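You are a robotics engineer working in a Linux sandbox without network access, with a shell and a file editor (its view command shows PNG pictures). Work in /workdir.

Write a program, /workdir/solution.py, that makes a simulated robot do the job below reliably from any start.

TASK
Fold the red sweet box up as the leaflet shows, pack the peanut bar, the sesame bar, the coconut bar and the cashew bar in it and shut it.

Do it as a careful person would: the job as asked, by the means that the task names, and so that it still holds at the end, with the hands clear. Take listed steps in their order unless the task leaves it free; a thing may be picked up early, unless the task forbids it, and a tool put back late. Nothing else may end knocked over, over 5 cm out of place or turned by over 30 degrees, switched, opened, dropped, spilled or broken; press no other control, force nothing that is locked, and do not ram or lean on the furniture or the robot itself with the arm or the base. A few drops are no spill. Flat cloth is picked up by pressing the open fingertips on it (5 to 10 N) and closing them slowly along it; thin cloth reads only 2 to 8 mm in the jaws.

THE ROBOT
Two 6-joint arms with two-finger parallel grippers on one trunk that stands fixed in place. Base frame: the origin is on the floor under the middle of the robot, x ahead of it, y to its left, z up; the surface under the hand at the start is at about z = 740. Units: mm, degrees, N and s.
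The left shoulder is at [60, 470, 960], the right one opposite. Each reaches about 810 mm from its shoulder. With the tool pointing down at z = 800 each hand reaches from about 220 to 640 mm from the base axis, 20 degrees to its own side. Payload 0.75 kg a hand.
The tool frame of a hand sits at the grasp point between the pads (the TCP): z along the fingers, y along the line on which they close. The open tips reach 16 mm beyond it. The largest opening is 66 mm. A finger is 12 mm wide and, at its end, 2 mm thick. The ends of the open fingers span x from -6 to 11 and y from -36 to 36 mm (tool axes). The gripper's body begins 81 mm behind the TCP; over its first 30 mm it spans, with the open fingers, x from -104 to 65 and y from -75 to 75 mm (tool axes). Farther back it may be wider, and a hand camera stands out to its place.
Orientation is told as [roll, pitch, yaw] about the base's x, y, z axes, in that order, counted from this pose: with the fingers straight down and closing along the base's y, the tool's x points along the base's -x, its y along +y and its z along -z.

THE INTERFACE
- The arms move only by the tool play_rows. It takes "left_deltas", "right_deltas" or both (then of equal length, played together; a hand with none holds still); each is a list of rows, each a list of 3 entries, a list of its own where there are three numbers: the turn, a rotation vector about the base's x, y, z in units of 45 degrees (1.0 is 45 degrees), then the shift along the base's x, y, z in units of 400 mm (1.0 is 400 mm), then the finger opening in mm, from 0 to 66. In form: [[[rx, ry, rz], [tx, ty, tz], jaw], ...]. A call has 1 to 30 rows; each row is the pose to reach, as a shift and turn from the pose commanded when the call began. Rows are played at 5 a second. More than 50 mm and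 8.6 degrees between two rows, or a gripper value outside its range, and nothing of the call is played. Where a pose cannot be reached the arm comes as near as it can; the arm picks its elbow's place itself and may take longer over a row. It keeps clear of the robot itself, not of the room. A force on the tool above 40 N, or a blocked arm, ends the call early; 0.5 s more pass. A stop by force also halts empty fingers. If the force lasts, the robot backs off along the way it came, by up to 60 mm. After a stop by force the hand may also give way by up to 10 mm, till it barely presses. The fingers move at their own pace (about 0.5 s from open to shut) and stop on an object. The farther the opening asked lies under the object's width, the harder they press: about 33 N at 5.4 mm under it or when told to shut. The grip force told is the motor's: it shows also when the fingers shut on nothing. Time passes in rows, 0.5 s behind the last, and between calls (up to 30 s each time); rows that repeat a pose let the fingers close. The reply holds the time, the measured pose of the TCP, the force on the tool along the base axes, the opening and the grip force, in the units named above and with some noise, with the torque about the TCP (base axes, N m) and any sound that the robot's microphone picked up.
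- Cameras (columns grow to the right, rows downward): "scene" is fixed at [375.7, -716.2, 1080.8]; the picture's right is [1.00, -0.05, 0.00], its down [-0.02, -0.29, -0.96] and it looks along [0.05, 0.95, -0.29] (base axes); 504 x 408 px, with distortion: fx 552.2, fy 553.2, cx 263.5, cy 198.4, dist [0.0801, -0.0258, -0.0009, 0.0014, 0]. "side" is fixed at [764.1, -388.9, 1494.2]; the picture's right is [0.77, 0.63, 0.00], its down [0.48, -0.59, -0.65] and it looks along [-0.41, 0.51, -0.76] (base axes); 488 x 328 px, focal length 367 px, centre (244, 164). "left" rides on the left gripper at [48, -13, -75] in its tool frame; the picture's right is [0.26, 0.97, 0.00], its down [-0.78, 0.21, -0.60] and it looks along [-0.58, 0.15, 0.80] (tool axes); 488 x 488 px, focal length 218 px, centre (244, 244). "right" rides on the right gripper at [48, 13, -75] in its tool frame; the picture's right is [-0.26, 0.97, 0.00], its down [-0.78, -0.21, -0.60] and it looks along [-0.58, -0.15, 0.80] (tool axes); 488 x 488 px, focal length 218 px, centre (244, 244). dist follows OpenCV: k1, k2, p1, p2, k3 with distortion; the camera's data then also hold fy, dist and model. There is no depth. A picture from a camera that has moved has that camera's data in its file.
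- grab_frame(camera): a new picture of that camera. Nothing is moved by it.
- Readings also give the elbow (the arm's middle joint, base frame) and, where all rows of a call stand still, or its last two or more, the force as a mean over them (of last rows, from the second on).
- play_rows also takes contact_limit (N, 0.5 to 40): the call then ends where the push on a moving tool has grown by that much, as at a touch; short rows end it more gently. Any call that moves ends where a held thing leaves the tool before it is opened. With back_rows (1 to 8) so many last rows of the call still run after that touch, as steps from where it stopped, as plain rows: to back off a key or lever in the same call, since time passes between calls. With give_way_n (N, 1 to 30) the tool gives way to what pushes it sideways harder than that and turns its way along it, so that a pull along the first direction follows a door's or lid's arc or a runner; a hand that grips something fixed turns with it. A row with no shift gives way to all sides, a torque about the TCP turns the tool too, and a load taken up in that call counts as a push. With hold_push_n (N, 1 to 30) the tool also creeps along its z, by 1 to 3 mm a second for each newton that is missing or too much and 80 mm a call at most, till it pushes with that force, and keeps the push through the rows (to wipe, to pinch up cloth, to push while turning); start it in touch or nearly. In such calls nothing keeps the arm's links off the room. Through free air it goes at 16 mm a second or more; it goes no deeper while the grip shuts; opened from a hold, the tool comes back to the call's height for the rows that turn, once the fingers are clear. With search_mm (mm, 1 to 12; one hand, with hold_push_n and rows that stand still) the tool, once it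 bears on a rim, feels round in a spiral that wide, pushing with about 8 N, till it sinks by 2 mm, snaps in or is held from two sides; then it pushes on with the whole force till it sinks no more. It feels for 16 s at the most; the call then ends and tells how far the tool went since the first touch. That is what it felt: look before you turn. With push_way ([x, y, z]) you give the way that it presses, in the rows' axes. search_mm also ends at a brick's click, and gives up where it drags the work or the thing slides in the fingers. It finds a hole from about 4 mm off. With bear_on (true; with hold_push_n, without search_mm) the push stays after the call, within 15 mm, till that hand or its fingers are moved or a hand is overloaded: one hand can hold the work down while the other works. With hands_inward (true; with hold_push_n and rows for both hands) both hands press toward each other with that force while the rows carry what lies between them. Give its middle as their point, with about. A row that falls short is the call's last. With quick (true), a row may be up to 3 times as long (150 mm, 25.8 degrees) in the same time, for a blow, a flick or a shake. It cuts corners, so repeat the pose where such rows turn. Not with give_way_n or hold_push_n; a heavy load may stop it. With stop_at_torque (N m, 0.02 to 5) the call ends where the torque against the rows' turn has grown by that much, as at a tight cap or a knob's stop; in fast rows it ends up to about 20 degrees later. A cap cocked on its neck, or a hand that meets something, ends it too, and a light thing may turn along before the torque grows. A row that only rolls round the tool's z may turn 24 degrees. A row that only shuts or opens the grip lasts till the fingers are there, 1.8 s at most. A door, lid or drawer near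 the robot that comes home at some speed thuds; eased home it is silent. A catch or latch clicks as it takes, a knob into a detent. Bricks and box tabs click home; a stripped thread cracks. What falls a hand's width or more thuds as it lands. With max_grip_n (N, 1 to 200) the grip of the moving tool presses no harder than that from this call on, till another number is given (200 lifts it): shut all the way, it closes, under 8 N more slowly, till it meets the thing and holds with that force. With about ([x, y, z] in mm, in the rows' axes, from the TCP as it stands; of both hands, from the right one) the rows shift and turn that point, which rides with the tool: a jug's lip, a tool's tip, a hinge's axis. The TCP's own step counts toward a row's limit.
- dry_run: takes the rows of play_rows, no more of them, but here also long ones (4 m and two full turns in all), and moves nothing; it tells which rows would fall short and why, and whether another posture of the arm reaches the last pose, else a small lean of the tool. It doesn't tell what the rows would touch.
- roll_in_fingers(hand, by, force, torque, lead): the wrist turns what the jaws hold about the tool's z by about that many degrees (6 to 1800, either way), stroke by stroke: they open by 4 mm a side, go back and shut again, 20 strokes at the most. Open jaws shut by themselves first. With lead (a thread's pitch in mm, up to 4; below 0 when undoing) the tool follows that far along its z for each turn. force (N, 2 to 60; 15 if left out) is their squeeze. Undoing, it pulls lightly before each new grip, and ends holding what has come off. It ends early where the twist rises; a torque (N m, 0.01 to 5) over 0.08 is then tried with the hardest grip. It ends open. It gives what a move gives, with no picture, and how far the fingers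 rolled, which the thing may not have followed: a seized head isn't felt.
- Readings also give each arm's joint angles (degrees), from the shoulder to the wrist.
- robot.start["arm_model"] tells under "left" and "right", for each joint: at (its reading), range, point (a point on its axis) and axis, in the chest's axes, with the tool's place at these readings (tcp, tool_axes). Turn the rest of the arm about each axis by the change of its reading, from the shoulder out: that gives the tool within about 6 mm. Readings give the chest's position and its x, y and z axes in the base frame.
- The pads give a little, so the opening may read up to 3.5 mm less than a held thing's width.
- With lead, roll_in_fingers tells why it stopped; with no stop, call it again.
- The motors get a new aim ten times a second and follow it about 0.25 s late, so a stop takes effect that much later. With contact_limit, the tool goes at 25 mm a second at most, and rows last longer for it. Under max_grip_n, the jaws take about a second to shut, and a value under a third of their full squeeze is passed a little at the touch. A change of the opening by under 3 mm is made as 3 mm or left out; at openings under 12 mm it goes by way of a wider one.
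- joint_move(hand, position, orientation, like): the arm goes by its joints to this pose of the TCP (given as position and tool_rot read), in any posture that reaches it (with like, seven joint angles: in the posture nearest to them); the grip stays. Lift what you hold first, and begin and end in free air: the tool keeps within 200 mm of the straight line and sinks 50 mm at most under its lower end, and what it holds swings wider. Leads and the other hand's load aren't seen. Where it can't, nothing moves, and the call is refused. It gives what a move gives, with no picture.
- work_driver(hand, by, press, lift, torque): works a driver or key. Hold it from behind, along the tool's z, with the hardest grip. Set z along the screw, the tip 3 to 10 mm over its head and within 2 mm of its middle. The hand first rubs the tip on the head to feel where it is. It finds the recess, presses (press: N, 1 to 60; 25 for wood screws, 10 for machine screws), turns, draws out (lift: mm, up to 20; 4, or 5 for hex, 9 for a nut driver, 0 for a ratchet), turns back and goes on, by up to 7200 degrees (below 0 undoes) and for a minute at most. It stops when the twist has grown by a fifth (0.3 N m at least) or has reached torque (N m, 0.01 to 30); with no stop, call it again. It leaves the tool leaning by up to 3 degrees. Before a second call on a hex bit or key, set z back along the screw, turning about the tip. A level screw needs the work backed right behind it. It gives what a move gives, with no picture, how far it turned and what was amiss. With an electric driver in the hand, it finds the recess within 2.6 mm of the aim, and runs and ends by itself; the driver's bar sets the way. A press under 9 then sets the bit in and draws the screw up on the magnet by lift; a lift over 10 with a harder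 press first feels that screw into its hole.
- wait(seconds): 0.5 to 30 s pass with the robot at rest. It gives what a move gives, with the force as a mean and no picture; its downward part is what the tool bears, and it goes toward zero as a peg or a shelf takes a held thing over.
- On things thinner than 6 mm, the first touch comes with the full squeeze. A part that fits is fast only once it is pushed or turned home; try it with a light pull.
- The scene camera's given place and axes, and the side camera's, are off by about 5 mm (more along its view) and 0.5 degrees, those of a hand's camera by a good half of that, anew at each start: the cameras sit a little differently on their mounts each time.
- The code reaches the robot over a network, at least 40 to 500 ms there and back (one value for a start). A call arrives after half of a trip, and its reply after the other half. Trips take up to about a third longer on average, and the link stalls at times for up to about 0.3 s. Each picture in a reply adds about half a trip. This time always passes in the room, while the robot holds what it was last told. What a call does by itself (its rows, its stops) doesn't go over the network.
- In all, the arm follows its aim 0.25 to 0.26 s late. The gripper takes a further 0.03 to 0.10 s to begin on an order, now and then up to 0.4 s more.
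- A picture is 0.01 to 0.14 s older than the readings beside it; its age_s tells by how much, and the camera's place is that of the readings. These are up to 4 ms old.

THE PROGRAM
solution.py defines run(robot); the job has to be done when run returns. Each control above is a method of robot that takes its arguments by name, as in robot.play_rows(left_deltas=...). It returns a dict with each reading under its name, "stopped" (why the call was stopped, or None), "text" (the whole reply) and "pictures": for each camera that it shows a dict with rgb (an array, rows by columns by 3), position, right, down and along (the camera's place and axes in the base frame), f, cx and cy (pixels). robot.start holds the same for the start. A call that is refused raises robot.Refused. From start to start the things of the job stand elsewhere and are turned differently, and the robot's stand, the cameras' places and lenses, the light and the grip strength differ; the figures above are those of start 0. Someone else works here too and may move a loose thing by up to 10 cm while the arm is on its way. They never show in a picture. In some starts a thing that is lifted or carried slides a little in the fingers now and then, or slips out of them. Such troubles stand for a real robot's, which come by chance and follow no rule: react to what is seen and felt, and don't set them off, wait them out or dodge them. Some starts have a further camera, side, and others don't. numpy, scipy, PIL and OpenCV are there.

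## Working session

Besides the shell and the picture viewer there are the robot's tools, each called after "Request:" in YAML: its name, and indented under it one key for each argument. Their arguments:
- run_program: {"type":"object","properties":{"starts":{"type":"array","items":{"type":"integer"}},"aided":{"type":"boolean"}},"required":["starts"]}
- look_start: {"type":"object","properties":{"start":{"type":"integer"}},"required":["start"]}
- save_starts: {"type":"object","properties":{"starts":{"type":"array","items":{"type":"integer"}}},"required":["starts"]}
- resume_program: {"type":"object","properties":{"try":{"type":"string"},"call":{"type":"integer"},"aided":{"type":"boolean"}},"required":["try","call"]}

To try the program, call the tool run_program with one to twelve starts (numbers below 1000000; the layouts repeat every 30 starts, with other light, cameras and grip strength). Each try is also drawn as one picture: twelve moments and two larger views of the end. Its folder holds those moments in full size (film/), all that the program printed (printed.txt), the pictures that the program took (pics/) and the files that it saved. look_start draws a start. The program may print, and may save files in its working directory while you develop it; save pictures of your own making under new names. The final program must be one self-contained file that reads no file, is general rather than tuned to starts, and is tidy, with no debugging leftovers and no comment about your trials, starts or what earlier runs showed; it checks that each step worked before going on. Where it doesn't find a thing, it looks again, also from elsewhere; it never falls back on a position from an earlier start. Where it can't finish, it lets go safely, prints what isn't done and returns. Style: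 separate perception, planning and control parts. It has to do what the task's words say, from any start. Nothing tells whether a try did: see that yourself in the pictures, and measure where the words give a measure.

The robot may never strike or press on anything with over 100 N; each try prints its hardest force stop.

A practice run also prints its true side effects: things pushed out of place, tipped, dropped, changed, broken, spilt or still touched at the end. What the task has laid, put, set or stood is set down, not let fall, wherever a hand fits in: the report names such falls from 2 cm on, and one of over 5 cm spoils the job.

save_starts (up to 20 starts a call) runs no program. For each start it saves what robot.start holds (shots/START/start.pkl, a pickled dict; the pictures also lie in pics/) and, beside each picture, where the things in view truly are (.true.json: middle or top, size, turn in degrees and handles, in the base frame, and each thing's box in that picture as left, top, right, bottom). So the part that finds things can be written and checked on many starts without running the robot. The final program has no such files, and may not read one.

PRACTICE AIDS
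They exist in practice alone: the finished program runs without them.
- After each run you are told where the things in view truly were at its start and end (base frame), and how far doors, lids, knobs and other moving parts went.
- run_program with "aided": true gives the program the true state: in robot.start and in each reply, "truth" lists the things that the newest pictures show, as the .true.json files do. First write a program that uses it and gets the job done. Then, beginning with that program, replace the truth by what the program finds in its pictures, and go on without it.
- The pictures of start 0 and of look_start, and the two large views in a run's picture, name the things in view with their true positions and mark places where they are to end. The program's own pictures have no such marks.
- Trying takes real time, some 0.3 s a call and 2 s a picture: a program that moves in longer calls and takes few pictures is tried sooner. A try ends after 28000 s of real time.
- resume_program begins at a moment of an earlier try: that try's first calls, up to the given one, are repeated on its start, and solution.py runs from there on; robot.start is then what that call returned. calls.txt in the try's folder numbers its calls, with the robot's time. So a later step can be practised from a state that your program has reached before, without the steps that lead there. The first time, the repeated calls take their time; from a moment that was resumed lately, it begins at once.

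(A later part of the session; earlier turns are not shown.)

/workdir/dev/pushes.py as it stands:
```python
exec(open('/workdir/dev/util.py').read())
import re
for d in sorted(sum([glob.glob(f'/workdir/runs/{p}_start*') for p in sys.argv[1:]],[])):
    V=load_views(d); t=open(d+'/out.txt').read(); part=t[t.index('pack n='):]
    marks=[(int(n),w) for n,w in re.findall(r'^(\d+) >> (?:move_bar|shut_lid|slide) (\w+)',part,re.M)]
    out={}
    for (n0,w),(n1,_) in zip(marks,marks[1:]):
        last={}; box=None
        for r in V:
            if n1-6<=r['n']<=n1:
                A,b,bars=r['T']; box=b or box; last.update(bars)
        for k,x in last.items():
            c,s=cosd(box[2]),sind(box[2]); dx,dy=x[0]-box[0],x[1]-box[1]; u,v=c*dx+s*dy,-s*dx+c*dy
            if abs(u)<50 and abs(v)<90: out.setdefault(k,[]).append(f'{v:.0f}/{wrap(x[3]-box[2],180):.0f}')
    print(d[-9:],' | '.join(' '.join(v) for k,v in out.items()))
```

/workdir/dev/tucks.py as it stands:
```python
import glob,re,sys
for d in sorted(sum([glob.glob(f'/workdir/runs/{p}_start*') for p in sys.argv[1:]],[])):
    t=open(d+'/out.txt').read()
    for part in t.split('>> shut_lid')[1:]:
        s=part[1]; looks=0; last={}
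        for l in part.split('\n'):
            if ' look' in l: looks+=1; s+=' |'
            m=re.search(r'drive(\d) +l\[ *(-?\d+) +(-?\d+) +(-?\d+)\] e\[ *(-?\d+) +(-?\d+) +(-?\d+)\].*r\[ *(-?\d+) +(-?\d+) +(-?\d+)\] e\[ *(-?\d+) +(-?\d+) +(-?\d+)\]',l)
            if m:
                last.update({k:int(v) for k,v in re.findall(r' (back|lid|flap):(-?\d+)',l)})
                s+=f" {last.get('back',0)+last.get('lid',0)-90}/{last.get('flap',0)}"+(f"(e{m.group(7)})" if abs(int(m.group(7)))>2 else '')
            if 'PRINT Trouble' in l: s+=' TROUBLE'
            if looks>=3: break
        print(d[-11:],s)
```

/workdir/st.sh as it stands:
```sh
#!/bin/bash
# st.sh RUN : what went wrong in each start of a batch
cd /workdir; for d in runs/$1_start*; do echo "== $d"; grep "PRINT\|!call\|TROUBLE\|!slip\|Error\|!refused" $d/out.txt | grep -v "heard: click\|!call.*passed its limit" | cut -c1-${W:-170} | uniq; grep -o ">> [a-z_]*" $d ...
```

Request:
run_program:
  starts: [114,115,116,117,118,122]
  aided: true

```text
start 114: the program ran to its end; ended at 1571 s after 770 calls; force stops 0; side effects: none; picture: runs/070_start114/film.png
truly, at the start (base frame, mm): red sweet box middle [308.0, 132.0, 742.0], turned -124.0 degrees; peanut bar middle [291.0, 320.0, 750.0], turned 14.0 degrees; red sweet box inside top [309.0, 131.0, 743.0], turned -124.0 degrees; sesame bar middle [498.0, 399.0, 748.0], turned -92.0 degrees; coconut bar middle [528.0, -86.0, 748.0], turned -143.0 degrees; cashew bar middle [359.0, -91.0, 750.0], turned -90.0 degrees; red sweet box right back ear middle [308.0, -15.0, 742.0], turned to 0.0 degrees (shut 90.0, open 0.0); red sweet box left front ear middle [305.0, 281.0, 741.0], turned to -0.0 degrees (shut 90.0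, open 0.0); red sweet box right side middle [240.0, 31.0, 742.0], turned to -0.0 degrees (shut 90.0, open 0.0); red sweet box left side middle [376.0, 234.0, 741.0], turned to -0.0 degrees (shut 90.0, open 0.0); red sweet box right lid wing middle [381.0, -52.0, 741.0], turned to -0.0 degrees (shut 90.0, open 0.0); red sweet box back wall middle [377.0, 86.0, 742.0], turned to 0.0 degrees (shut 90.0, open 0.0); yellow dumpling middle [386.0, 562.0, 759.0], turned 123.0 degrees; red sweet box right front ear middle [169.0, 78.0, 742.0], turned to -0.0 degrees (shut 90.0, open 0.0); yellow dumpling middle [443.0, 563.0, 759.0], turned 42.0 degrees; red sweet box left back ear middle [444.0, 187.0, 742.0], turned to 0.0 degrees (shut 90.0, open 0.0)
truly, at the end (base frame, mm): red sweet box middle [338.0, 1.0, 741.0], turned -7.0 degrees; peanut bar middle [280.0, 11.0, 751.0], turned 83.0 degrees; red sweet box inside top [339.0, 3.0, 743.0], turned -7.0 degrees; sesame bar middle [313.0, 7.0, 760.0], turned -102.0 degrees; coconut bar middle [353.0, -2.0, 751.0], turned -98.0 degrees; cashew bar middle [401.0, -5.0, 751.0], turned -97.0 degrees; red sweet box wall top middle [331.0, -58.0, 783.0], turned to 89.2 degrees (shut 90.0, open 0.0); red sweet box back wall middle [346.0, 64.0, 762.0], turned to 87.0 degrees (shut 90.0, open 0.0); red sweet box front wall middle [331.0, -61.0, 762.0], turned to 89.2 degrees (shut 90.0, open 0.0); red sweet box left back ear middle [268.0, 69.0, 762.0], turned to 89.3 degrees (shut 90.0, open 0.0); red sweet box inner wall middle [332.0, -54.0, 763.0], turned to 89.8 degrees (shut 90.0, open 0.0); red sweet box lid flap middle [332.0, -50.0, 763.0], turned to 85.1 degrees (shut 90.0, open 0.0); red sweet box right front ear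 middle [407.0, -67.0, 762.0], turned to 89.5 degrees (shut 90.0, open 0.0); red sweet box left front ear middle [256.0, -49.0, 762.0], turned to 89.5 degrees (shut 90.0, open 0.0); red sweet box right back ear middle [423.0, 51.0, 762.0], turned to 89.3 degrees (shut 90.0, open 0.0); red sweet box lid middle [339.0, 8.0, 781.0], turned to 94.3 degrees (shut 90.0, open 0.0)
truly, parts that move: red sweet box right back ear turns from 90 (shut) to 0 (open) degrees: 0 at the start, -22.9 to 135.8 on the way, 89.3 at the end; red sweet box left front ear turns from 90 (shut) to 0 (open) degrees: -0 at the start, -24 to 135.5 on the way, 89.5 at the end; red sweet box right side turns from 90 (shut) to 0 (open) degrees: -0 at the start, -0 to 144.2 on the way, 89.3 at the end; red sweet box left side turns from 90 (shut) to 0 (open) degrees: -0 at the start, -0 to 144.6 on the way, 89.3 at the end; red sweet box right lid wing turns from 90 (shut) to 0 (open) degrees: -0 at the start, -0.2 to 164.7 on the way, 97.2 at the end; red sweet box back wall turns from 90 (shut) to 0 (open) degrees: 0 at the start, -0.2 to 90.7 on the way, 87 at the end; red sweet box right front ear turns from 90 (shut) to 0 (open) degrees: -0 at the start, -22.9 to 135.8 on the way, 89.5 at the end; red sweet box left back ear turns from 90 (shut) to 0 (open) degrees: 0 at the start, -24 to 137.3 on the way, 89.3 at the end

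start 115: the program ran to its end; ended at 1422 s after 705 calls; force stops 0; side effects: none; picture: runs/070_start115/film.png
truly, at the start (base frame, mm): red sweet box middle [351.0, 44.0, 741.0], turned -106.0 degrees; peanut bar middle [271.0, 308.0, 748.0], turned 120.0 degrees; red sweet box inside top [352.0, 44.0, 743.0], turned -106.0 degrees; sesame bar middle [324.0, 227.0, 748.0], turned -2.0 degrees; coconut bar middle [281.0, -261.0, 748.0], turned 153.0 degrees; cashew bar middle [391.0, -201.0, 748.0], turned -151.0 degrees; red sweet box left side middle [385.0, 162.0, 741.0], turned to 0.0 degrees (shut 90.0, open 0.0); red sweet box left front ear middle [303.0, 185.0, 741.0], turned to -0.0 degrees (shut 90.0, open 0.0); red sweet box left back ear middle [464.0, 139.0, 741.0], turned to 0.0 degrees (shut 90.0, open 0.0); red sweet box front wall middle [271.0, 68.0, 741.0], turned to -0.0 degrees (shut 90.0, open 0.0); red sweet box wall top middle [248.0, 74.0, 741.0], turned to -0.0 degrees (shut 90.0, open 0.0); red sweet box right side middle [317.0, -73.0, 741.0], turned to 0.0 degrees (shut 90.0, open 0.0); red sweet box inner wall middle [225.0, 81.0, 741.0], turned to 0.0 degrees (shut 90.0, open 0.0); red sweet box back wall middle [431.0, 21.0, 741.0], turned to -0.0 degrees (shut 90.0, open 0.0); red sweet box right back ear middle [396.0, -96.0, 741.0], turned to 0.0 degrees (shut 90.0, open 0.0); red sweet box left lid wing middle [539.0, 106.0, 741.0], turned to 0.0 degrees (shut 90.0, open 0.0)
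truly, at the end (base frame, mm): red sweet box middle [333.0, 1.0, 741.0], turned -6.0 degrees; peanut bar middle [277.0, 7.0, 751.0], turned 75.0 degrees; red sweet box inside top [333.0, 3.0, 743.0], turned -6.0 degrees; sesame bar middle [313.0, 10.0, 751.0], turned -103.0 degrees; coconut bar middle [347.0, 4.0, 751.0], turned 77.0 degrees; cashew bar middle [385.0, -1.0, 751.0], turned -103.0 degrees; red sweet box wall top middle [326.0, -58.0, 783.0], turned to 89.3 degrees (shut 90.0, open 0.0); red sweet box back wall middle [340.0, 65.0, 762.0], turned to 87.0 degrees (shut 90.0, open 0.0); red sweet box front wall middle [326.0, -61.0, 762.0], turned to 89.2 degrees (shut 90.0, open 0.0); red sweet box inner wall middle [327.0, -54.0, 763.0], turned to 89.7 degrees (shut 90.0, open 0.0); red sweet box lid flap middle [327.0, -50.0, 763.0], turned to 85.0 degrees (shut 90.0, open 0.0); red sweet box right front ear middle [402.0, -66.0, 762.0], turned to 89.5 degrees (shut 90.0, open 0.0); red sweet box left front ear middle [251.0, -49.0, 762.0], turned to 89.5 degrees (shut 90.0, open 0.0); red sweet box right back ear middle [417.0, 52.0, 762.0], turned to 89.3 degrees (shut 90.0, open 0.0); red sweet box lid middle [334.0, 8.0, 781.0], turned to 94.5 degrees (shut 90.0, open 0.0); red sweet box left lid wing middle [238.0, 17.0, 766.0], turned to 93.3 degrees (shut 90.0, open 0.0)
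truly, parts that move: red sweet box left side turns from 90 (shut) to 0 (open) degrees: 0 at the start, 0 to 149.3 on the way, 89.1 at the end; red sweet box left front ear turns from 90 (shut) to 0 (open) degrees: -0 at the start, -39.9 to 135.5 on the way, 89.5 at the end; red sweet box left back ear turns from 90 (shut) to 0 (open) degrees: 0 at the start, -39.9 to 136.1 on the way, 89.2 at the end; red sweet box front wall turns from 90 (shut) to 0 (open) degrees: -0 at the start, -0.1 to 90.7 on the way, 89.2 at the end; red sweet box wall top turns from 90 (shut) to 0 (open) degrees: -0 at the start, -0 to 94 on the way, 89.3 at the end; red sweet box right side turns from 90 (shut) to 0 (open) degrees: 0 at the start, 0 to 144.8 on the way, 89.3 at the end; red sweet box inner wall turns from 90 (shut) to 0 (open) degrees: 0 at the start, 0 to 127.4 on the way, 89.7 at the end; red sweet box back wall turns from 90 (shut) to 0 (open) degrees: -0 at the start, -0.4 to 90.7 on the way, 87 at the end

start 116: the program ran to its end; ended at 1991 s after 826 calls; force stops 1, the hardest at 40 N; side effects: none; picture: runs/070_start116/film.png
truly, at the start (base frame, mm): red sweet box middle [320.0, 53.0, 741.0], turned -107.0 degrees; peanut bar middle [361.0, 262.0, 748.0], turned -164.0 degrees; red sweet box inside top [321.0, 53.0, 743.0], turned -107.0 degrees; sesame bar middle [474.0, 351.0, 748.0], turned -124.0 degrees; coconut bar middle [241.0, -236.0, 748.0], turned 88.0 degrees; cashew bar middle [370.0, -224.0, 748.0], turned -135.0 degrees; red sweet box left side middle [357.0, 170.0, 741.0], turned to 0.0 degrees (shut 90.0, open 0.0); red sweet box left back ear middle [435.0, 145.0, 741.0], turned to 0.0 degrees (shut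 90.0, open 0.0); red sweet box right back ear middle [362.0, -88.0, 741.0], turned to 0.0 degrees (shut 90.0, open 0.0); red sweet box right side middle [283.0, -63.0, 741.0], turned to 0.0 degrees (shut 90.0, open 0.0); red sweet box left front ear middle [276.0, 195.0, 741.0], turned to -0.0 degrees (shut 90.0, open 0.0); red sweet box right lid wing middle [442.0, -103.0, 741.0], turned to 0.0 degrees (shut 90.0, open 0.0); red sweet box left lid wing middle [510.0, 111.0, 741.0], turned to 0.0 degrees (shut 90.0, open 0.0); red sweet box right front ear middle [202.0, -38.0, 741.0], turned to -0.0 degrees (shut 90.0, open 0.0); yellow dumpling middle [443.0, 463.0, 759.0], turned 42.0 degrees; yellow dumpling middle [386.0, 462.0, 759.0], turned 123.0 degrees
truly, at the end (base frame, mm): red sweet box middle [340.0, -7.0, 741.0], turned -8.0 degrees; peanut bar middle [282.0, -4.0, 751.0], turned 81.0 degrees; red sweet box inside top [341.0, -5.0, 743.0], turned -8.0 degrees; sesame bar middle [317.0, -4.0, 751.0], turned -99.0 degrees; coconut bar middle [354.0, -5.0, 751.0], turned 81.0 degrees; cashew bar middle [391.0, -9.0, 751.0], turned 85.0 degrees; red sweet box wall top middle [332.0, -65.0, 783.0], turned to 90.3 degrees (shut 90.0, open 0.0); red sweet box back wall middle [350.0, 56.0, 762.0], turned to 87.0 degrees (shut 90.0, open 0.0); red sweet box front wall middle [331.0, -69.0, 762.0], turned to 89.3 degrees (shut 90.0, open 0.0); red sweet box left back ear middle [272.0, 64.0, 761.0], turned to 89.4 degrees (shut 90.0, open 0.0); red sweet box inner wall middle [332.0, -62.0, 762.0], turned to 88.7 degrees (shut 90.0, open 0.0); red sweet box lid flap middle [333.0, -57.0, 765.0], turned to 85.6 degrees (shut 90.0, open 0.0); red sweet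 box right front ear middle [407.0, -77.0, 762.0], turned to 89.5 degrees (shut 90.0, open 0.0); red sweet box left front ear middle [257.0, -54.0, 762.0], turned to 89.5 degrees (shut 90.0, open 0.0); red sweet box right back ear middle [427.0, 41.0, 762.0], turned to 89.3 degrees (shut 90.0, open 0.0); red sweet box lid middle [341.0, 0.0, 782.0], turned to 93.8 degrees (shut 90.0, open 0.0)
truly, parts that move: red sweet box left side turns from 90 (shut) to 0 (open) degrees: 0 at the start, 0 to 152.6 on the way, 91 at the end; red sweet box left back ear turns from 90 (shut) to 0 (open) degrees: 0 at the start, -52.5 to 136.5 on the way, 89.4 at the end; red sweet box right back ear turns from 90 (shut) to 0 (open) degrees: 0 at the start, -27.9 to 134.8 on the way, 89.3 at the end; red sweet box right side turns from 90 (shut) to 0 (open) degrees: 0 at the start, 0 to 146.3 on the way, 89.3 at the end; red sweet box left front ear turns from 90 (shut) to 0 (open) degrees: -0 at the start, -52.5 to 139.7 on the way, 89.5 at the end; red sweet box right lid wing turns from 90 (shut) to 0 (open) degrees: 0 at the start, -0.2 to 162.3 on the way, 91.4 at the end; red sweet box left lid wing turns from 90 (shut) to 0 (open) degrees: 0 at the start, 0 to 160.2 on the way, 94.5 at the end; red sweet box right front ear turns from 90 (shut) to 0 (open) degrees: -0 at the start, -27.9 to 136.3 on the way, 89.5 at the end

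start 117: the program ran to its end; ended at 1576 s after 713 calls; force stops 0; side effects: none; picture: runs/070_start117/film.png
truly, at the start (base frame, mm): red sweet box middle [351.0, -10.0, 741.0], turned -83.0 degrees; peanut bar middle [474.0, 266.0, 748.0], turned 141.0 degrees; red sweet box inside top [352.0, -10.0, 743.0], turned -83.0 degrees; sesame bar middle [295.0, 314.0, 748.0], turned 171.0 degrees; coconut bar middle [263.0, -213.0, 748.0], turned -154.0 degrees; cashew bar middle [411.0, -240.0, 748.0], turned -114.0 degrees; red sweet box right side middle [365.0, -132.0, 741.0], turned to 0.0 degrees (shut 90.0, open 0.0); red sweet box right front ear middle [280.0, -141.0, 741.0], turned to -0.0 degrees (shut 90.0, open 0.0); red sweet box left front ear middle [252.0, 101.0, 741.0], turned to -0.0 degrees (shut 90.0, open 0.0); red sweet box right back ear middle [447.0, -122.0, 741.0], turned to 0.0 degrees (shut 90.0, open 0.0); red sweet box front wall middle [268.0, -20.0, 741.0], turned to -0.0 degrees (shut 90.0, open 0.0); red sweet box wall top middle [244.0, -23.0, 741.0], turned to -0.0 degrees (shut 90.0, open 0.0); red sweet box left side middle [336.0, 111.0, 741.0], turned to 0.0 degrees (shut 90.0, open 0.0); red sweet box inner wall middle [221.0, -25.0, 741.0], turned to 0.0 degrees (shut 90.0, open 0.0); red sweet box back wall middle [433.0, -1.0, 741.0], turned to -0.0 degrees (shut 90.0, open 0.0); red sweet box left back ear middle [418.0, 120.0, 741.0], turned to 0.0 degrees (shut 90.0, open 0.0)
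truly, at the end (base frame, mm): red sweet box middle [336.0, 2.0, 741.0], turned -6.0 degrees; peanut bar middle [276.0, 8.0, 751.0], turned 84.0 degrees; red sweet box inside top [336.0, 3.0, 743.0], turned -6.0 degrees; sesame bar middle [312.0, 4.0, 751.0], turned 81.0 degrees; coconut bar middle [351.0, 5.0, 751.0], turned 79.0 degrees; cashew bar middle [388.0, -1.0, 751.0], turned 76.0 degrees; red sweet box wall top middle [330.0, -58.0, 783.0], turned to 89.2 degrees (shut 90.0, open 0.0); red sweet box front wall middle [329.0, -61.0, 762.0], turned to 89.2 degrees (shut 90.0, open 0.0); red sweet box back wall middle [343.0, 65.0, 762.0], turned to 87.1 degrees (shut 90.0, open 0.0); red sweet box inner wall middle [330.0, -54.0, 763.0], turned to 89.8 degrees (shut 90.0, open 0.0); red sweet box left back ear middle [264.0, 69.0, 762.0], turned to 89.3 degrees (shut 90.0, open 0.0); red sweet box lid flap middle [330.0, -49.0, 763.0], turned to 85.1 degrees (shut 90.0, open 0.0); red sweet box right front ear middle [405.0, -66.0, 762.0], turned to 89.5 degrees (shut 90.0, open 0.0); red sweet box left front ear middle [254.0, -49.0, 762.0], turned to 89.5 degrees (shut 90.0, open 0.0); red sweet box right back ear middle [420.0, 52.0, 762.0], turned to 89.3 degrees (shut 90.0, open 0.0); red sweet box lid middle [337.0, 9.0, 781.0], turned to 94.4 degrees (shut 90.0, open 0.0)
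truly, parts that move: red sweet box right side turns from 90 (shut) to 0 (open) degrees: 0 at the start, 0 to 146.3 on the way, 89.3 at the end; red sweet box right front ear turns from 90 (shut) to 0 (open) degrees: -0 at the start, -27.9 to 135.8 on the way, 89.5 at the end; red sweet box left front ear turns from 90 (shut) to 0 (open) degrees: -0 at the start, -27.1 to 136.1 on the way, 89.5 at the end; red sweet box right back ear turns from 90 (shut) to 0 (open) degrees: 0 at the start, -27.9 to 135.2 on the way, 89.3 at the end; red sweet box front wall turns from 90 (shut) to 0 (open) degrees: -0 at the start, -0.1 to 90.7 on the way, 89.2 at the end; red sweet box wall top turns from 90 (shut) to 0 (open) degrees: -0 at the start, -0 to 94.3 on the way, 89.2 at the end; red sweet box left side turns from 90 (shut) to 0 (open) degrees: 0 at the start, 0 to 145.7 on the way, 89.1 at the end; red sweet box inner wall turns from 90 (shut) to 0 (open) degrees: 0 at the start, 0 to 128.2 on the way, 89.8 at the end

start 118: the program ran to its end; ended at 1699 s after 748 calls; force stops 0; side effects: none; picture: runs/070_start118/film.png
truly, at the start (base frame, mm): red sweet box middle [345.0, 120.0, 741.0], turned -85.0 degrees; peanut bar middle [269.0, 333.0, 748.0], turned 171.0 degrees; red sweet box inside top [347.0, 121.0, 743.0], turned -85.0 degrees; sesame bar middle [532.0, 318.0, 748.0], turned -118.0 degrees; coconut bar middle [284.0, -104.0, 748.0], turned 104.0 degrees; cashew bar middle [482.0, -112.0, 748.0], turned 136.0 degrees; red sweet box right front ear middle [271.0, -9.0, 741.0], turned to -0.0 degrees (shut 90.0, open 0.0); red sweet box left back ear middle [416.0, 249.0, 741.0], turned to 0.0 degrees (shut 90.0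, open 0.0); yellow dumpling middle [436.0, 562.0, 759.0], turned 123.0 degrees; red sweet box right side middle [356.0, -1.0, 741.0], turned to 0.0 degrees (shut 90.0, open 0.0); white dumpling middle [378.0, 564.0, 759.0], turned 52.0 degrees; yellow dumpling middle [493.0, 563.0, 759.0], turned 42.0 degrees; red sweet box left lid wing middle [498.0, 247.0, 741.0], turned to 0.0 degrees (shut 90.0, open 0.0); red sweet box front wall middle [262.0, 113.0, 741.0], turned to -0.0 degrees (shut 90.0, open 0.0); red sweet box wall top middle [238.0, 111.0, 741.0], turned to -0.0 degrees (shut 90.0, open 0.0); red sweet box left side middle [334.0, 242.0, 741.0], turned to 0.0 degrees (shut 90.0, open 0.0)
truly, at the end (base frame, mm): red sweet box middle [336.0, -1.0, 741.0], turned -8.0 degrees; peanut bar middle [277.0, 8.0, 751.0], turned 80.0 degrees; red sweet box inside top [336.0, 0.0, 743.0], turned -8.0 degrees; sesame bar middle [312.0, 5.0, 751.0], turned 80.0 degrees; coconut bar middle [351.0, 0.0, 751.0], turned 76.0 degrees; cashew bar middle [397.0, -8.0, 751.0], turned 82.0 degrees; red sweet box wall top middle [328.0, -60.0, 783.0], turned to 90.1 degrees (shut 90.0, open 0.0); red sweet box front wall middle [328.0, -63.0, 762.0], turned to 89.3 degrees (shut 90.0, open 0.0); red sweet box back wall middle [345.0, 62.0, 762.0], turned to 87.1 degrees (shut 90.0, open 0.0); red sweet box inner wall middle [329.0, -56.0, 762.0], turned to 89.0 degrees (shut 90.0, open 0.0); red sweet box left back ear middle [267.0, 69.0, 762.0], turned to 89.3 degrees (shut 90.0, open 0.0); red sweet box right front ear middle [403.0, -71.0, 762.0], turned to 89.5 degrees (shut 90.0, open 0.0); red sweet box lid flap middle [329.0, -52.0, 763.0], turned to 84.7 degrees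 (shut 90.0, open 0.0); red sweet box left front ear middle [253.0, -50.0, 762.0], turned to 89.5 degrees (shut 90.0, open 0.0); red sweet box right back ear middle [422.0, 47.0, 762.0], turned to 89.3 degrees (shut 90.0, open 0.0); red sweet box lid middle [337.0, 6.0, 781.0], turned to 94.7 degrees (shut 90.0, open 0.0)
truly, parts that move: red sweet box right front ear turns from 90 (shut) to 0 (open) degrees: -0 at the start, -28.1 to 136.5 on the way, 89.5 at the end; red sweet box left back ear turns from 90 (shut) to 0 (open) degrees: 0 at the start, -27.9 to 136.3 on the way, 89.3 at the end; red sweet box right side turns from 90 (shut) to 0 (open) degrees: 0 at the start, 0 to 146.6 on the way, 89.4 at the end; red sweet box left lid wing turns from 90 (shut) to 0 (open) degrees: 0 at the start, -0.1 to 160.1 on the way, 94.8 at the end; red sweet box front wall turns from 90 (shut) to 0 (open) degrees: -0 at the start, -0.1 to 90.7 on the way, 89.3 at the end; red sweet box wall top turns from 90 (shut) to 0 (open) degrees: -0 at the start, -0 to 93.9 on the way, 90.1 at the end; red sweet box left side turns from 90 (shut) to 0 (open) degrees: 0 at the start, 0 to 146.3 on the way, 89.4 at the end; red sweet box right back ear turns from 90 (shut) to 0 (open) degrees: 0 at the start, -28.1 to 135.3 on the way, 89.3 at the end

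start 122: the program ran to its end; ended at 1668 s after 748 calls; force stops 0; side effects: none; picture: runs/070_start122/film.png
truly, at the start (base frame, mm): red sweet box middle [380.0, -21.0, 741.0], turned -91.0 degrees; peanut bar middle [338.0, 253.0, 748.0], turned -105.0 degrees; red sweet box inside top [381.0, -21.0, 743.0], turned -91.0 degrees; sesame bar middle [489.0, 209.0, 748.0], turned 85.0 degrees; coconut bar middle [281.0, -263.0, 748.0], turned 62.0 degrees; cashew bar middle [376.0, -287.0, 748.0], turned 52.0 degrees; red sweet box right front ear middle [292.0, -141.0, 741.0], turned to -0.0 degrees (shut 90.0, open 0.0); red sweet box right side middle [377.0, -144.0, 741.0], turned to 0.0 degrees (shut 90.0, open 0.0); red sweet box left front ear middle [298.0, 103.0, 741.0], turned to -0.0 degrees (shut 90.0, open 0.0); red sweet box left side middle [383.0, 101.0, 741.0], turned to 0.0 degrees (shut 90.0, open 0.0); red sweet box front wall middle [296.0, -19.0, 741.0], turned to -0.0 degrees (shut 90.0, open 0.0); red sweet box right back ear middle [459.0, -145.0, 741.0], turned to 0.0 degrees (shut 90.0, open 0.0); red sweet box wall top middle [273.0, -19.0, 741.0], turned to -0.0 degrees (shut 90.0, open 0.0); red sweet box inner wall middle [249.0, -18.0, 741.0], turned to 0.0 degrees (shut 90.0, open 0.0); red sweet box left back ear middle [465.0, 98.0, 741.0], turned to 0.0 degrees (shut 90.0, open 0.0); red sweet box back wall middle [463.0, -24.0, 741.0], turned to -0.0 degrees (shut 90.0, open 0.0)
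truly, at the end (base frame, mm): red sweet box middle [339.0, 3.0, 741.0], turned -173.0 degrees; red sweet box inside top [339.0, 1.0, 743.0], turned -173.0 degrees; sesame bar middle [357.0, 1.0, 751.0], turned 98.0 degrees; coconut bar middle [323.0, 0.0, 751.0], turned 98.0 degrees; cashew bar middle [279.0, -6.0, 751.0], turned 97.0 degrees; red sweet box wall top middle [331.0, 62.0, 783.0], turned to 89.1 degrees (shut 90.0, open 0.0); red sweet box front wall middle [330.0, 65.0, 762.0], turned to 89.2 degrees (shut 90.0, open 0.0); red sweet box back wall middle [347.0, -60.0, 762.0], turned to 87.0 degrees (shut 90.0, open 0.0); red sweet box inner wall middle [331.0, 58.0, 763.0], turned to 89.9 degrees (shut 90.0, open 0.0); red sweet box left front ear middle [406.0, 71.0, 762.0], turned to 89.5 degrees (shut 90.0, open 0.0); red sweet box lid flap middle [332.0, 54.0, 763.0], turned to 84.8 degrees (shut 90.0, open 0.0); red sweet box right back ear middle [269.0, -66.0, 762.0], turned to 89.3 degrees (shut 90.0, open 0.0); red sweet box right front ear middle [256.0, 52.0, 762.0], turned to 89.5 degrees (shut 90.0, open 0.0); red sweet box left back ear middle [424.0, -46.0, 762.0], turned to 89.3 degrees (shut 90.0, open 0.0); red sweet box lid middle [340.0, -4.0, 781.0], turned to 94.6 degrees (shut 90.0, open 0.0); white dumpling middle [320.0, 412.0, 759.0], turned -51.0 degrees
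truly, parts that move: red sweet box right front ear turns from 90 (shut) to 0 (open) degrees: -0 at the start, -27.9 to 136.3 on the way, 89.5 at the end; red sweet box right side turns from 90 (shut) to 0 (open) degrees: 0 at the start, 0 to 146.2 on the way, 89.4 at the end; red sweet box left front ear turns from 90 (shut) to 0 (open) degrees: -0 at the start, -32.2 to 135.3 on the way, 89.5 at the end; red sweet box left side turns from 90 (shut) to 0 (open) degrees: 0 at the start, 0 to 147.5 on the way, 89.4 at the end; red sweet box front wall turns from 90 (shut) to 0 (open) degrees: -0 at the start, -0.1 to 90.8 on the way, 89.2 at the end; red sweet box right back ear turns from 90 (shut) to 0 (open) degrees: 0 at the start, -27.9 to 135.6 on the way, 89.3 at the end; red sweet box wall top turns from 90 (shut) to 0 (open) degrees: -0 at the start, -0 to 94.5 on the way, 89.1 at the end; red sweet box inner wall turns from 90 (shut) to 0 (open) degrees: 0 at the start, 0 to 134.7 on the way, 89.9 at the end
```

```bash
cd /workdir; ls runs | tail -20; ./st.sh 070 | grep -v '!slip' | cut -c1-220 | head -120
```

```text
068_start91
068_start96
069_start102
069_start103
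069_start104
069_start105
069_start106
069_start108
069_start109
069_start110
069_start111
069_start112
069_start113
069_start114
070_start114
070_start115
070_start116
070_start117
070_start118
070_start122
== runs/070_start114
PRINT Trouble in move_bar: the sesame bar slipped from the fingers
PRINT Trouble in shut_lid: the lid does not go down
PRINT The box is folded, packed and shut.
parkx3 dragx2 S W L move_barx5 shut_lid press_lid 
== runs/070_start115
PRINT Trouble in shut_lid: the lid does not go down
PRINT The box is folded, packed and shut.
parkx2 drag S W L move_barx4 slidex2 shut_lid press_lid 
== runs/070_start116
PRINT Trouble in raise_side: stopped in row 11 (right hand): the force on the tool passed its limit at 40 N (the readings are from after the stop); the commanded pose is 
PRINT Trouble in shut_lid: the lid does not go down
PRINT The box is folded, packed and shut.
parkx2 drag break_edgex2 raise_sidex3 fold_earsx3 W L move_barx4 slidex2 shut_lid press_lid 
== runs/070_start117
PRINT Trouble in shut_lid: the lid does not go down
PRINT The box is folded, packed and shut.
parkx3 drag S W L move_barx4 slidex2 shut_lid press_lid 
== runs/070_start118
PRINT Trouble in shut_lid: the lid does not go down
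PRINT The box is folded, packed and shut.
parkx3 dragx2 S W L move_barx4 slide shut_lid press_lid 
== runs/070_start122
PRINT Trouble in shut_lid: the lid does not go down
PRINT The box is folded, packed and shut.
parkx3 drag S W L move_barx4 slide shut_lid press_lid 
```

```bash
cd /workdir; grep SLIDE runs/070_*/out.txt | cut -c1-220; python3 dev/pushes.py 070 | head -60; python3 dev/tucks.py 070 | head -40
```

```text
runs/070_start115/out.txt:   SLIDE peanut bar from [270.6 -13.6 743. ] by [15.3  1.8 -0. ] truly [265. -15. 751. -85.] [13.  1.  0. 10.] 0
runs/070_start115/out.txt:   SLIDE cashew bar from [401.6  -0.5 743. ] by [-9.1 -1.1  0. ] truly [396.  -3. 751.  97.] [-10.  -3.   0.   6.] 0
runs/070_start116/out.txt:   SLIDE peanut bar from [276.3 -10.1 743. ] by [11.1  1.6 -0. ] truly [277.  -9. 751. -82.] [6. 5. 0. 1.] 0
runs/070_start116/out.txt:   SLIDE cashew bar from [405.2   4.5 743. ] by [-10.6  -1.6   0. ] truly [404.   8. 751. -81.] [-13.  -6.   0.  -4.] 0
runs/070_start117/out.txt:   SLIDE peanut bar from [274.9 -11.8 743. ] by [12.5  1.5  0. ] truly [270. -13. 751. -84.] [6. 2. 0. 0.] 0
runs/070_start117/out.txt:   SLIDE cashew bar from [404.    3.4 743. ] by [-10.4  -1.3  -0. ] truly [399.   1. 751. -83.] [-12.  -2.   0.   7.] 0
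runs/070_start118/out.txt:   SLIDE peanut bar from [275.5 -13.5 743. ] by [10.4  1.4 -0. ] truly [273. -13. 751. -80.] [3. 2. 0. 0.] 0
runs/070_start122/out.txt:   SLIDE peanut bar from [401.9   3.7 743. ] by [-12.9  -1.8   0. ] truly [404.   5. 751. -84.] [-13.  -6.   0.   2.] 0
_start114 -59/0 -59/0 -59/0 -59/0 -60/1 | -17/-1 -25/4 -26/5 | 21/-1 14/1 | 62/0
_start115 -59/0 -68/-2 -68/-2 -69/-2 -56/8 -56/8 | -19/0 -23/2 -24/2 -21/6 -21/6 | 23/-1 13/5 14/6 14/6 | 62/0 62/0 52/6
_start116 -57/0 -64/0 -64/0 -64/-1 -58/0 -58/0 | -18/0 -24/1 -25/1 -24/0 -24/0 | 22/0 15/3 15/3 13/0 | 64/0 64/0 50/-4
_start117 -59/0 -65/0 -65/0 -66/-1 -60/-1 -60/-1 | -18/0 -23/2 -24/2 -24/2 -24/2 | 23/0 15/5 15/5 15/5 | 63/0 63/0 51/7
_start118 -59/0 -62/1 -63/2 -63/2 -60/2 | -17/0 -28/2 -28/2 -26/2 | 22/0 15/6 15/6 | 61/0 61/0
_start122 61/0 65/-2 65/-2 65/-2 52/0 | 20/-1 29/-3 29/-3 18/0 | -20/-1 -13/2 -16/0 | -61/-1 -61/-1
70_start114 0 | 58/87 60/100 65/104 73/107 78/100 | 81/91 TROUBLE |
70_start115 0 | 60/81 62/108 66/108 73/109 77/106 | 80/92 TROUBLE |
70_start116 0 | 59/84 62/106 65/109 73/111 78/106 | 81/91 TROUBLE |
70_start117 0 | 58/88 61/107 63/107 74/103 78/101 | 82/90 TROUBLE |
70_start118 0 | 59/83 61/100 65/103(e-3) 73/110 77/104 | 81/90 TROUBLE |
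70_start122 0 | 59/84 62/103 66/112 73/114 75/109 | 80/91 TROUBLE |
```

```bash
cd /workdir; grep -n "move_bar\|PRINT\|BAR\|bar" runs/070_start114/out.txt | cut -c1-260 | head -80
```

```text
6:23 >> park peanut bar
9:42 >> park coconut bar
12:63 >> park cashew bar
167:559 >> move_bar peanut bar
170:579 >> move_bar sesame bar
172:PRINT Trouble in move_bar: the sesame bar slipped from the fingers
176:608 >> move_bar sesame bar
182:642 >> move_bar coconut bar
185:660 >> move_bar cashew bar
203:PRINT Trouble in shut_lid: the lid does not go down
213:PRINT The box is folded, packed and shut.
```

```bash
cd /workdir; cat src/70_job.py
```

```text
class Skills(Folds):
    """Adds the handling of the bars, which are soft and are gripped lightly."""

    def hover(self, name, goal):
        """Bring a hand over a bar and see it from there; returns the grasp and where the bar is."""
        for _ in range(3):
            bar = self.bars[name]
            grasp = choose_grasp(self.world, bar, goal, self.room(but=name), tried=self.tried)
            if not grasp:
                raise Trouble(f"no hand can take the {name}")
            self.tried.append(grasp.taking(bar))
            self.travel(grasp.hand, grasp.taking(bar).shifted(45 * UP), within=4)
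            found = find_bar(self.box, [self.rig.view(grasp.hand), self.rig.view("scene")], name, bar)
            if not found:
                raise Trouble(f"the {name} is not where it was")
            self.bars[name] = found
            if found.off(bar) < 15:
                return grasp, found
        raise Trouble(f"the {name} does not lie still")

    def lay_down(self, hand, pose):
        width = self.rig.arms[hand].gap
        self.rig.move({hand: pose.shifted(3 * UP)}, 20, within=1.2)
        self.follow(hand, [pose.but(push=-3 * UP)], step=3)
        opened = pose.but(jaw=width + 7, load=None)
        self.rig.move({hand: [opened] * 3 + [opened.shifted(60 * UP)]}, 20, max_grip_n=200)

    def bring(self, name, grasp, goal, rise):
        """Carry the bar in a hand over its goal, see how it sits in the fingers, and lay it down.

        A bar from the front crosses the box's wall lengthwise, in line with its place.
        """
        rig, hand, into_box = self.rig, grasp.hand, goal().p[2] > TABLE
        above = UP * (47 if into_box else 28)
        over = grasp.laying(goal()).shifted(above + rise)
        if into_box and self.box.local(rig.pose(hand).at)[0] < -110 and hand == "left":
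            self.travel(hand, over.shifted(-118 * self.box.R[:, 0]))
        self.travel(hand, over, within=4)
        views = [rig.view(hand), rig.view("scene")]
        carried = Bar(*rig.pose(hand).at - grasp.HEIGHT * UP, goal().yaw)
        found = find_bar(self.box, views[:1], name, carried, 0.25)
        slid = carried.R[:, 0] * (carried.R[:, 0] @ (found.p - carried.p) if found and found.off(carried) < 30 else 0)
        self.world.update(views, [])
        place = grasp.laying(goal()).shifted(rise - slid)
        if place.shifted(above).off(rig.goal(hand)) > 6:
            self.travel(hand, place.shifted(above), within=4)
        self.lay_down(hand, place)

    def move_bar(self, name, goal):
        """Take a bar and lay it down; goal() tells where, as the box is then seen."""
        rig = self.rig
        grasp, bar = self.hover(name, goal())
        hand, take, held = grasp.hand, grasp.taking(bar), grasp.holding(bar)
        rig.move({hand: [take.shifted(18 * UP), take]}, 15, within=2)
        if rig.pose(hand).at[2] > take.at[2] + 5:
            raise Trouble(f"the fingers do not get down beside the {name}")
        rig.move({hand: [take.but(jaw=0)] * 7}, free=False, max_grip_n=5)
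        width = rig.arms[hand].gap
        if np.abs(width - BAR[1:]).min() > 6:
            raise Trouble(f"the fingers missed the {name}")
        del self.bars[name]
        try:
            rig.move({hand: held.shifted(26 * UP)}, 15)
            self.bring(name, grasp, goal, max(0, BAR[1] - 2 - width) / 2 * UP)
            bar = Bar(*goal().p, goal().yaw, fallen=bar.fallen)
        except Trouble as trouble:
            if abs(rig.arms[hand].gap - width) > 5:
                bar = Bar(*rig.pose(hand).at[:2], TABLE, bar.yaw, fallen=True)
                raise Trouble(f"the {name} slipped from the fingers") from trouble
            self.travel(hand, held.shifted(26 * UP))
            self.lay_down(hand, held)
            raise
        finally:
            self.bars[name] = bar

    def slide(self, name, by=None):
        """Draw a bar along with the fingertips lightly on its top: by a shift, or else to where it can be gripped."""
        rig, bar, room = self.rig, self.bars[name], self.room(but=name)
        clutter = np.c_[self.cluttered, np.full(len(self.cluttered), TABLE + 10)]
        room = Room(self.box, np.vstack([room.cloud.data, clutter]))
        for shift in freeing_shifts(self.world, bar, room) if by is None else [by]:
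            plan = choose_touch(self.world, bar, shift, room)
            if plan:
                break
        else:
            raise Trouble(f"no hand can get at the {name}")
        hand, touch = plan
        self.travel(hand, touch.shifted(35 * UP), within=4)
        rig.move({hand: touch.shifted(4 * UP)}, 15, within=1.5)
        pressing = touch.but(push=-4 * UP)
        self.follow(hand, [touch, pressing, pressing.shifted(shift)], step=5)
        self.bars[name] = Bar(*bar.p + shift, bar.yaw, bar.pitch, bar.roll, bar.fallen)
        rig.move({hand: touch.shifted(shift + 50 * UP)}, 12)

    def park(self, name, area, later):
        """Lay a bar on bare table outside the work area, from where it can be packed in the box as that is later."""
        bar, others = self.bars[name], np.vstack([BALL, *(b.outline() for n, b in self.bars.items() if n != name)])
        hands = [hand for hand in HANDS if best_grasp(self.world, hand, bar, bar, self.room())]
        if not hands:
            return self.slide(name)
        spots = [spot for spot in parking_spots(bar, (area, self.cluttered, others[:, :2]), (22, 12, 34))
                 if any(SIGN[hand] * spot.p[1] > -100 for hand in hands)]
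        for spot in spots[:20]:
            if (choose_grasp(self.world, bar, spot, self.room())
                    and choose_grasp(self.world, spot, slot(later, 0), Room(later, others), 10)):
                return self.move_bar(name, lambda: spot)
        between_hands = Bar(310, 0, TABLE + CARD, 90)
        vacant = self.box["right side"] < 20 and cKDTree(others).query(between_hands.outline())[0].min() > 20
        if len(hands) == 1 and vacant:
            return self.move_bar(name, lambda: between_hands)
        raise Trouble(f"there is no room to put the {name} aside")


# ======================================================================= the job

class Job:
    """The steps in their order, each looked at before the next one."""

    PARTS = ("fold the box", "pack the four bars", "shut the lid")

    def __init__(self, robot):
        self.skills = Skills(Rig(robot))
        self.stations, self.to_do = [], self.PARTS

    @property
    def box(self):
        return self.skills.box

    def attempt(self, action, *arguments):
        """Run an action; if it goes wrong, let go.  Tells whether it ran to its end."""
        try:
            action(*arguments)
            return True
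        except SETBACKS as trouble:
            print(f"Trouble in {action.__name__}: {trouble}")
            self.skills.let_go()
            return False

    def insist(self, action, *arguments):
        """Run an action that has to succeed, three times at the most."""
        if not (self.attempt(action, *arguments) or self.attempt(action, *arguments)):
            action(*arguments)

    def achieve(self, least, action, *arguments, watch=(), slack=5):
        """Repeat an action, a little more strongly each time, until the creases are seen at these angles or more.

        After the strongest action they may lack slack degrees.
        """
        def short(by=0):
            return any(self.box[name] < angle - by for name, angle in least.items())

        creases, more = [name for name in (*least, *watch) if name in PANELS], 0
        for _ in range(8):
            if more > 2 or (more and not short()):
                break
            self.make_ready()
            more += self.attempt(action, *arguments, more)
            self.insist(self.skills.look, creases)
            if short():
                self.insist(self.skills.look, creases, True)
        if short(slack) or not more:
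            raise Trouble("these creases do not stay folded: " + ", ".join(least))

    def make_ready(self):
        """Get the bars out of the way and the box to its place, also when someone has moved either."""
        skills, station = self.skills, self.stations[0]
        for _ in range(24):
            area = work_area(self.box, self.stations)
            near = cKDTree(area)
            in_the_way = [name for name, bar in skills.bars.items() if len(self.stations) > 1
                          and near.query(bar.outline()[:, :2])[0].min() < 10]
            if in_the_way:
                skills.let_go()
                if not self.attempt(skills.park, in_the_way[0], area, self.stations[-1].box):
                    self.insist(skills.survey)
            elif not station.holds(self.box):
                skills.let_go()
                self.attempt(skills.carry if self.box["right side"] > 60 else skills.drag, station.place)
            else:
                return
            self.insist(skills.look)
        raise Trouble("the box cannot be brought to a place where it can be folded")

    def fold(self):
        skills, self.stations = self.skills, stations(self.box)
        for hand in HANDS:
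            self.achieve({hand + " side": 10}, skills.break_edge, hand)
        for hand in ("right", "left"):
            self.achieve({hand + " side": 78}, skills.raise_side, hand, watch=(hand + " front ear", hand + " back ear"))
        for hand in HANDS:
            self.achieve({hand + " front ear": 62, hand + " back ear": 62}, skills.fold_ears, hand)
        del self.stations[0]
        self.achieve({"front": 13}, skills.tip_base)
        self.achieve({"curl": 45}, skills.crease_inner_wall, watch=("front", "inner"))
        self.achieve({"front": 42}, skills.raise_front, watch=("inner",))
        for _ in range(3):
            self.achieve({"front": 82}, skills.lock_front, watch=("top", "inner"))
            if skills.rig.clicked:
                break
        for name, angle in (("front", 89.3), ("top", 86), ("inner", 93), ("left side", 89), ("right side", 89),
                            ("left front ear", 89.5), ("right front ear", 89.5)):
            skills.world.expect(name, angle, 1)
        self.achieve({"back": 32}, skills.raise_back, watch=("lid", "flap"))
        del self.stations[0]
        for side in HANDS:
            self.achieve({side + " wing": 50}, skills.fold_wing, side, watch=("back", "lid"))
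            self.achieve({side + " wing": 90}, skills.double_wing, side, watch=("back", "lid"))
        self.achieve({"flap": 48}, skills.fold_flap, watch=("back", "lid"))

    def inside(self):
        """The bars that are seen inside the box, with their places across it."""
        spots = {name: self.box.local(self.skills.bars[name].p) for name in self.skills.seen}
        return {name: v for name, (u, v, w) in spots.items() if abs(u) < 45 and abs(v) < 88 and w < 25}

    def pack(self):
        """Lay the bars in one by one; one that falls into the box is laid anew if the fingers get at it."""
        skills, packed, tries = self.skills, {}, dict.fromkeys(HUES, 0)
        while len(packed) < len(HUES):
            name = next(name for name in HUES if name not in packed)
            if name not in skills.bars:
                self.insist(skills.survey)
            tries[name] += 1
            if name not in skills.bars or tries[name] > 8:
                raise Trouble(f"the {name} " + ("cannot be packed" if name in skills.bars else "is not to be seen"))
            self.make_ready()
            bar, room = skills.bars[name], skills.room(but=name)
            waiting = [skills.bars[n] for n in HUES if n in skills.bars and n not in packed]
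            v = free_slot(list(packed.values()), [other.p[1] > self.box.p[1] for other in waiting])
            moved, roomy = False, finger_room(bar, room) >= 7
            if tries[name] % 4 and roomy and choose_grasp(skills.world, bar, slot(self.box, v), room):
                moved = self.attempt(skills.move_bar, name, lambda: slot(self.box, v))
            else:
                self.attempt(skills.slide, name)
            self.insist(skills.look, ("back", "lid"))
            if not moved or name not in skills.seen:
                self.insist(skills.survey)
            inside = self.inside()
            if moved or (name in inside and tries[name] > 3):
                packed[name] = v
            packed = {n: inside.get(n, v) for n, v in packed.items() if n in inside or n not in skills.seen}

    def clear_sides(self):
        """Draw in the bars that lie so near a side that the lid's wing would come down on them."""
        skills = self.skills
        for name in list(HUES) * 2:
            across = self.box.local(skills.bars[name].outline())[:, 1]
            beyond = np.abs(across).max() - BAR_LIMIT
            if name in skills.seen and beyond > 0:
                self.attempt(skills.slide, name, -np.sign(across.mean()) * (beyond + 9) * self.box.R[:, 1])
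                self.insist(skills.look, ("back", "lid"))

    def shut(self):
        """Shut the lid, until it is both felt to go home and seen to stay there."""
        skills = self.skills
        for more in (0, 1, 1, 2, 2):
            ajar = self.box["slope"] > 74
            if not ajar:
                self.make_ready()
                self.clear_sides()
            home = self.attempt(skills.press_lid if ajar else skills.shut_lid, more)
            for thorough in (False, True):
                self.insist(skills.look, ("back", "lid", "flap"), thorough)
                if home and self.box["slope"] > 79:
                    return
        raise Trouble("the lid does not stay shut")

    def run(self):
        self.skills.get_bearings()
        for k, part in enumerate((self.fold, self.pack, self.shut)):
            self.to_do = self.PARTS[k:]
            part()


def run(robot):
    rig = Rig(robot)
    blanks = find_blank([rig.view(name, robot.start["pictures"][name]) for name in ("scene", *HANDS)])
    job = Job(Mirror(robot) if blanks and blanks[0].p[1] > 0 else robot)
    try:
        job.run()
        print("The box is folded, packed and shut.")
    except SETBACKS as trouble:
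        print(f"Giving up, because {trouble}. Not done: {', '.join(job.to_do)}.")
        try:
            job.skills.stand_back()
        except SETBACKS as further:
            print(f"A hand could not draw back: {further}")
```

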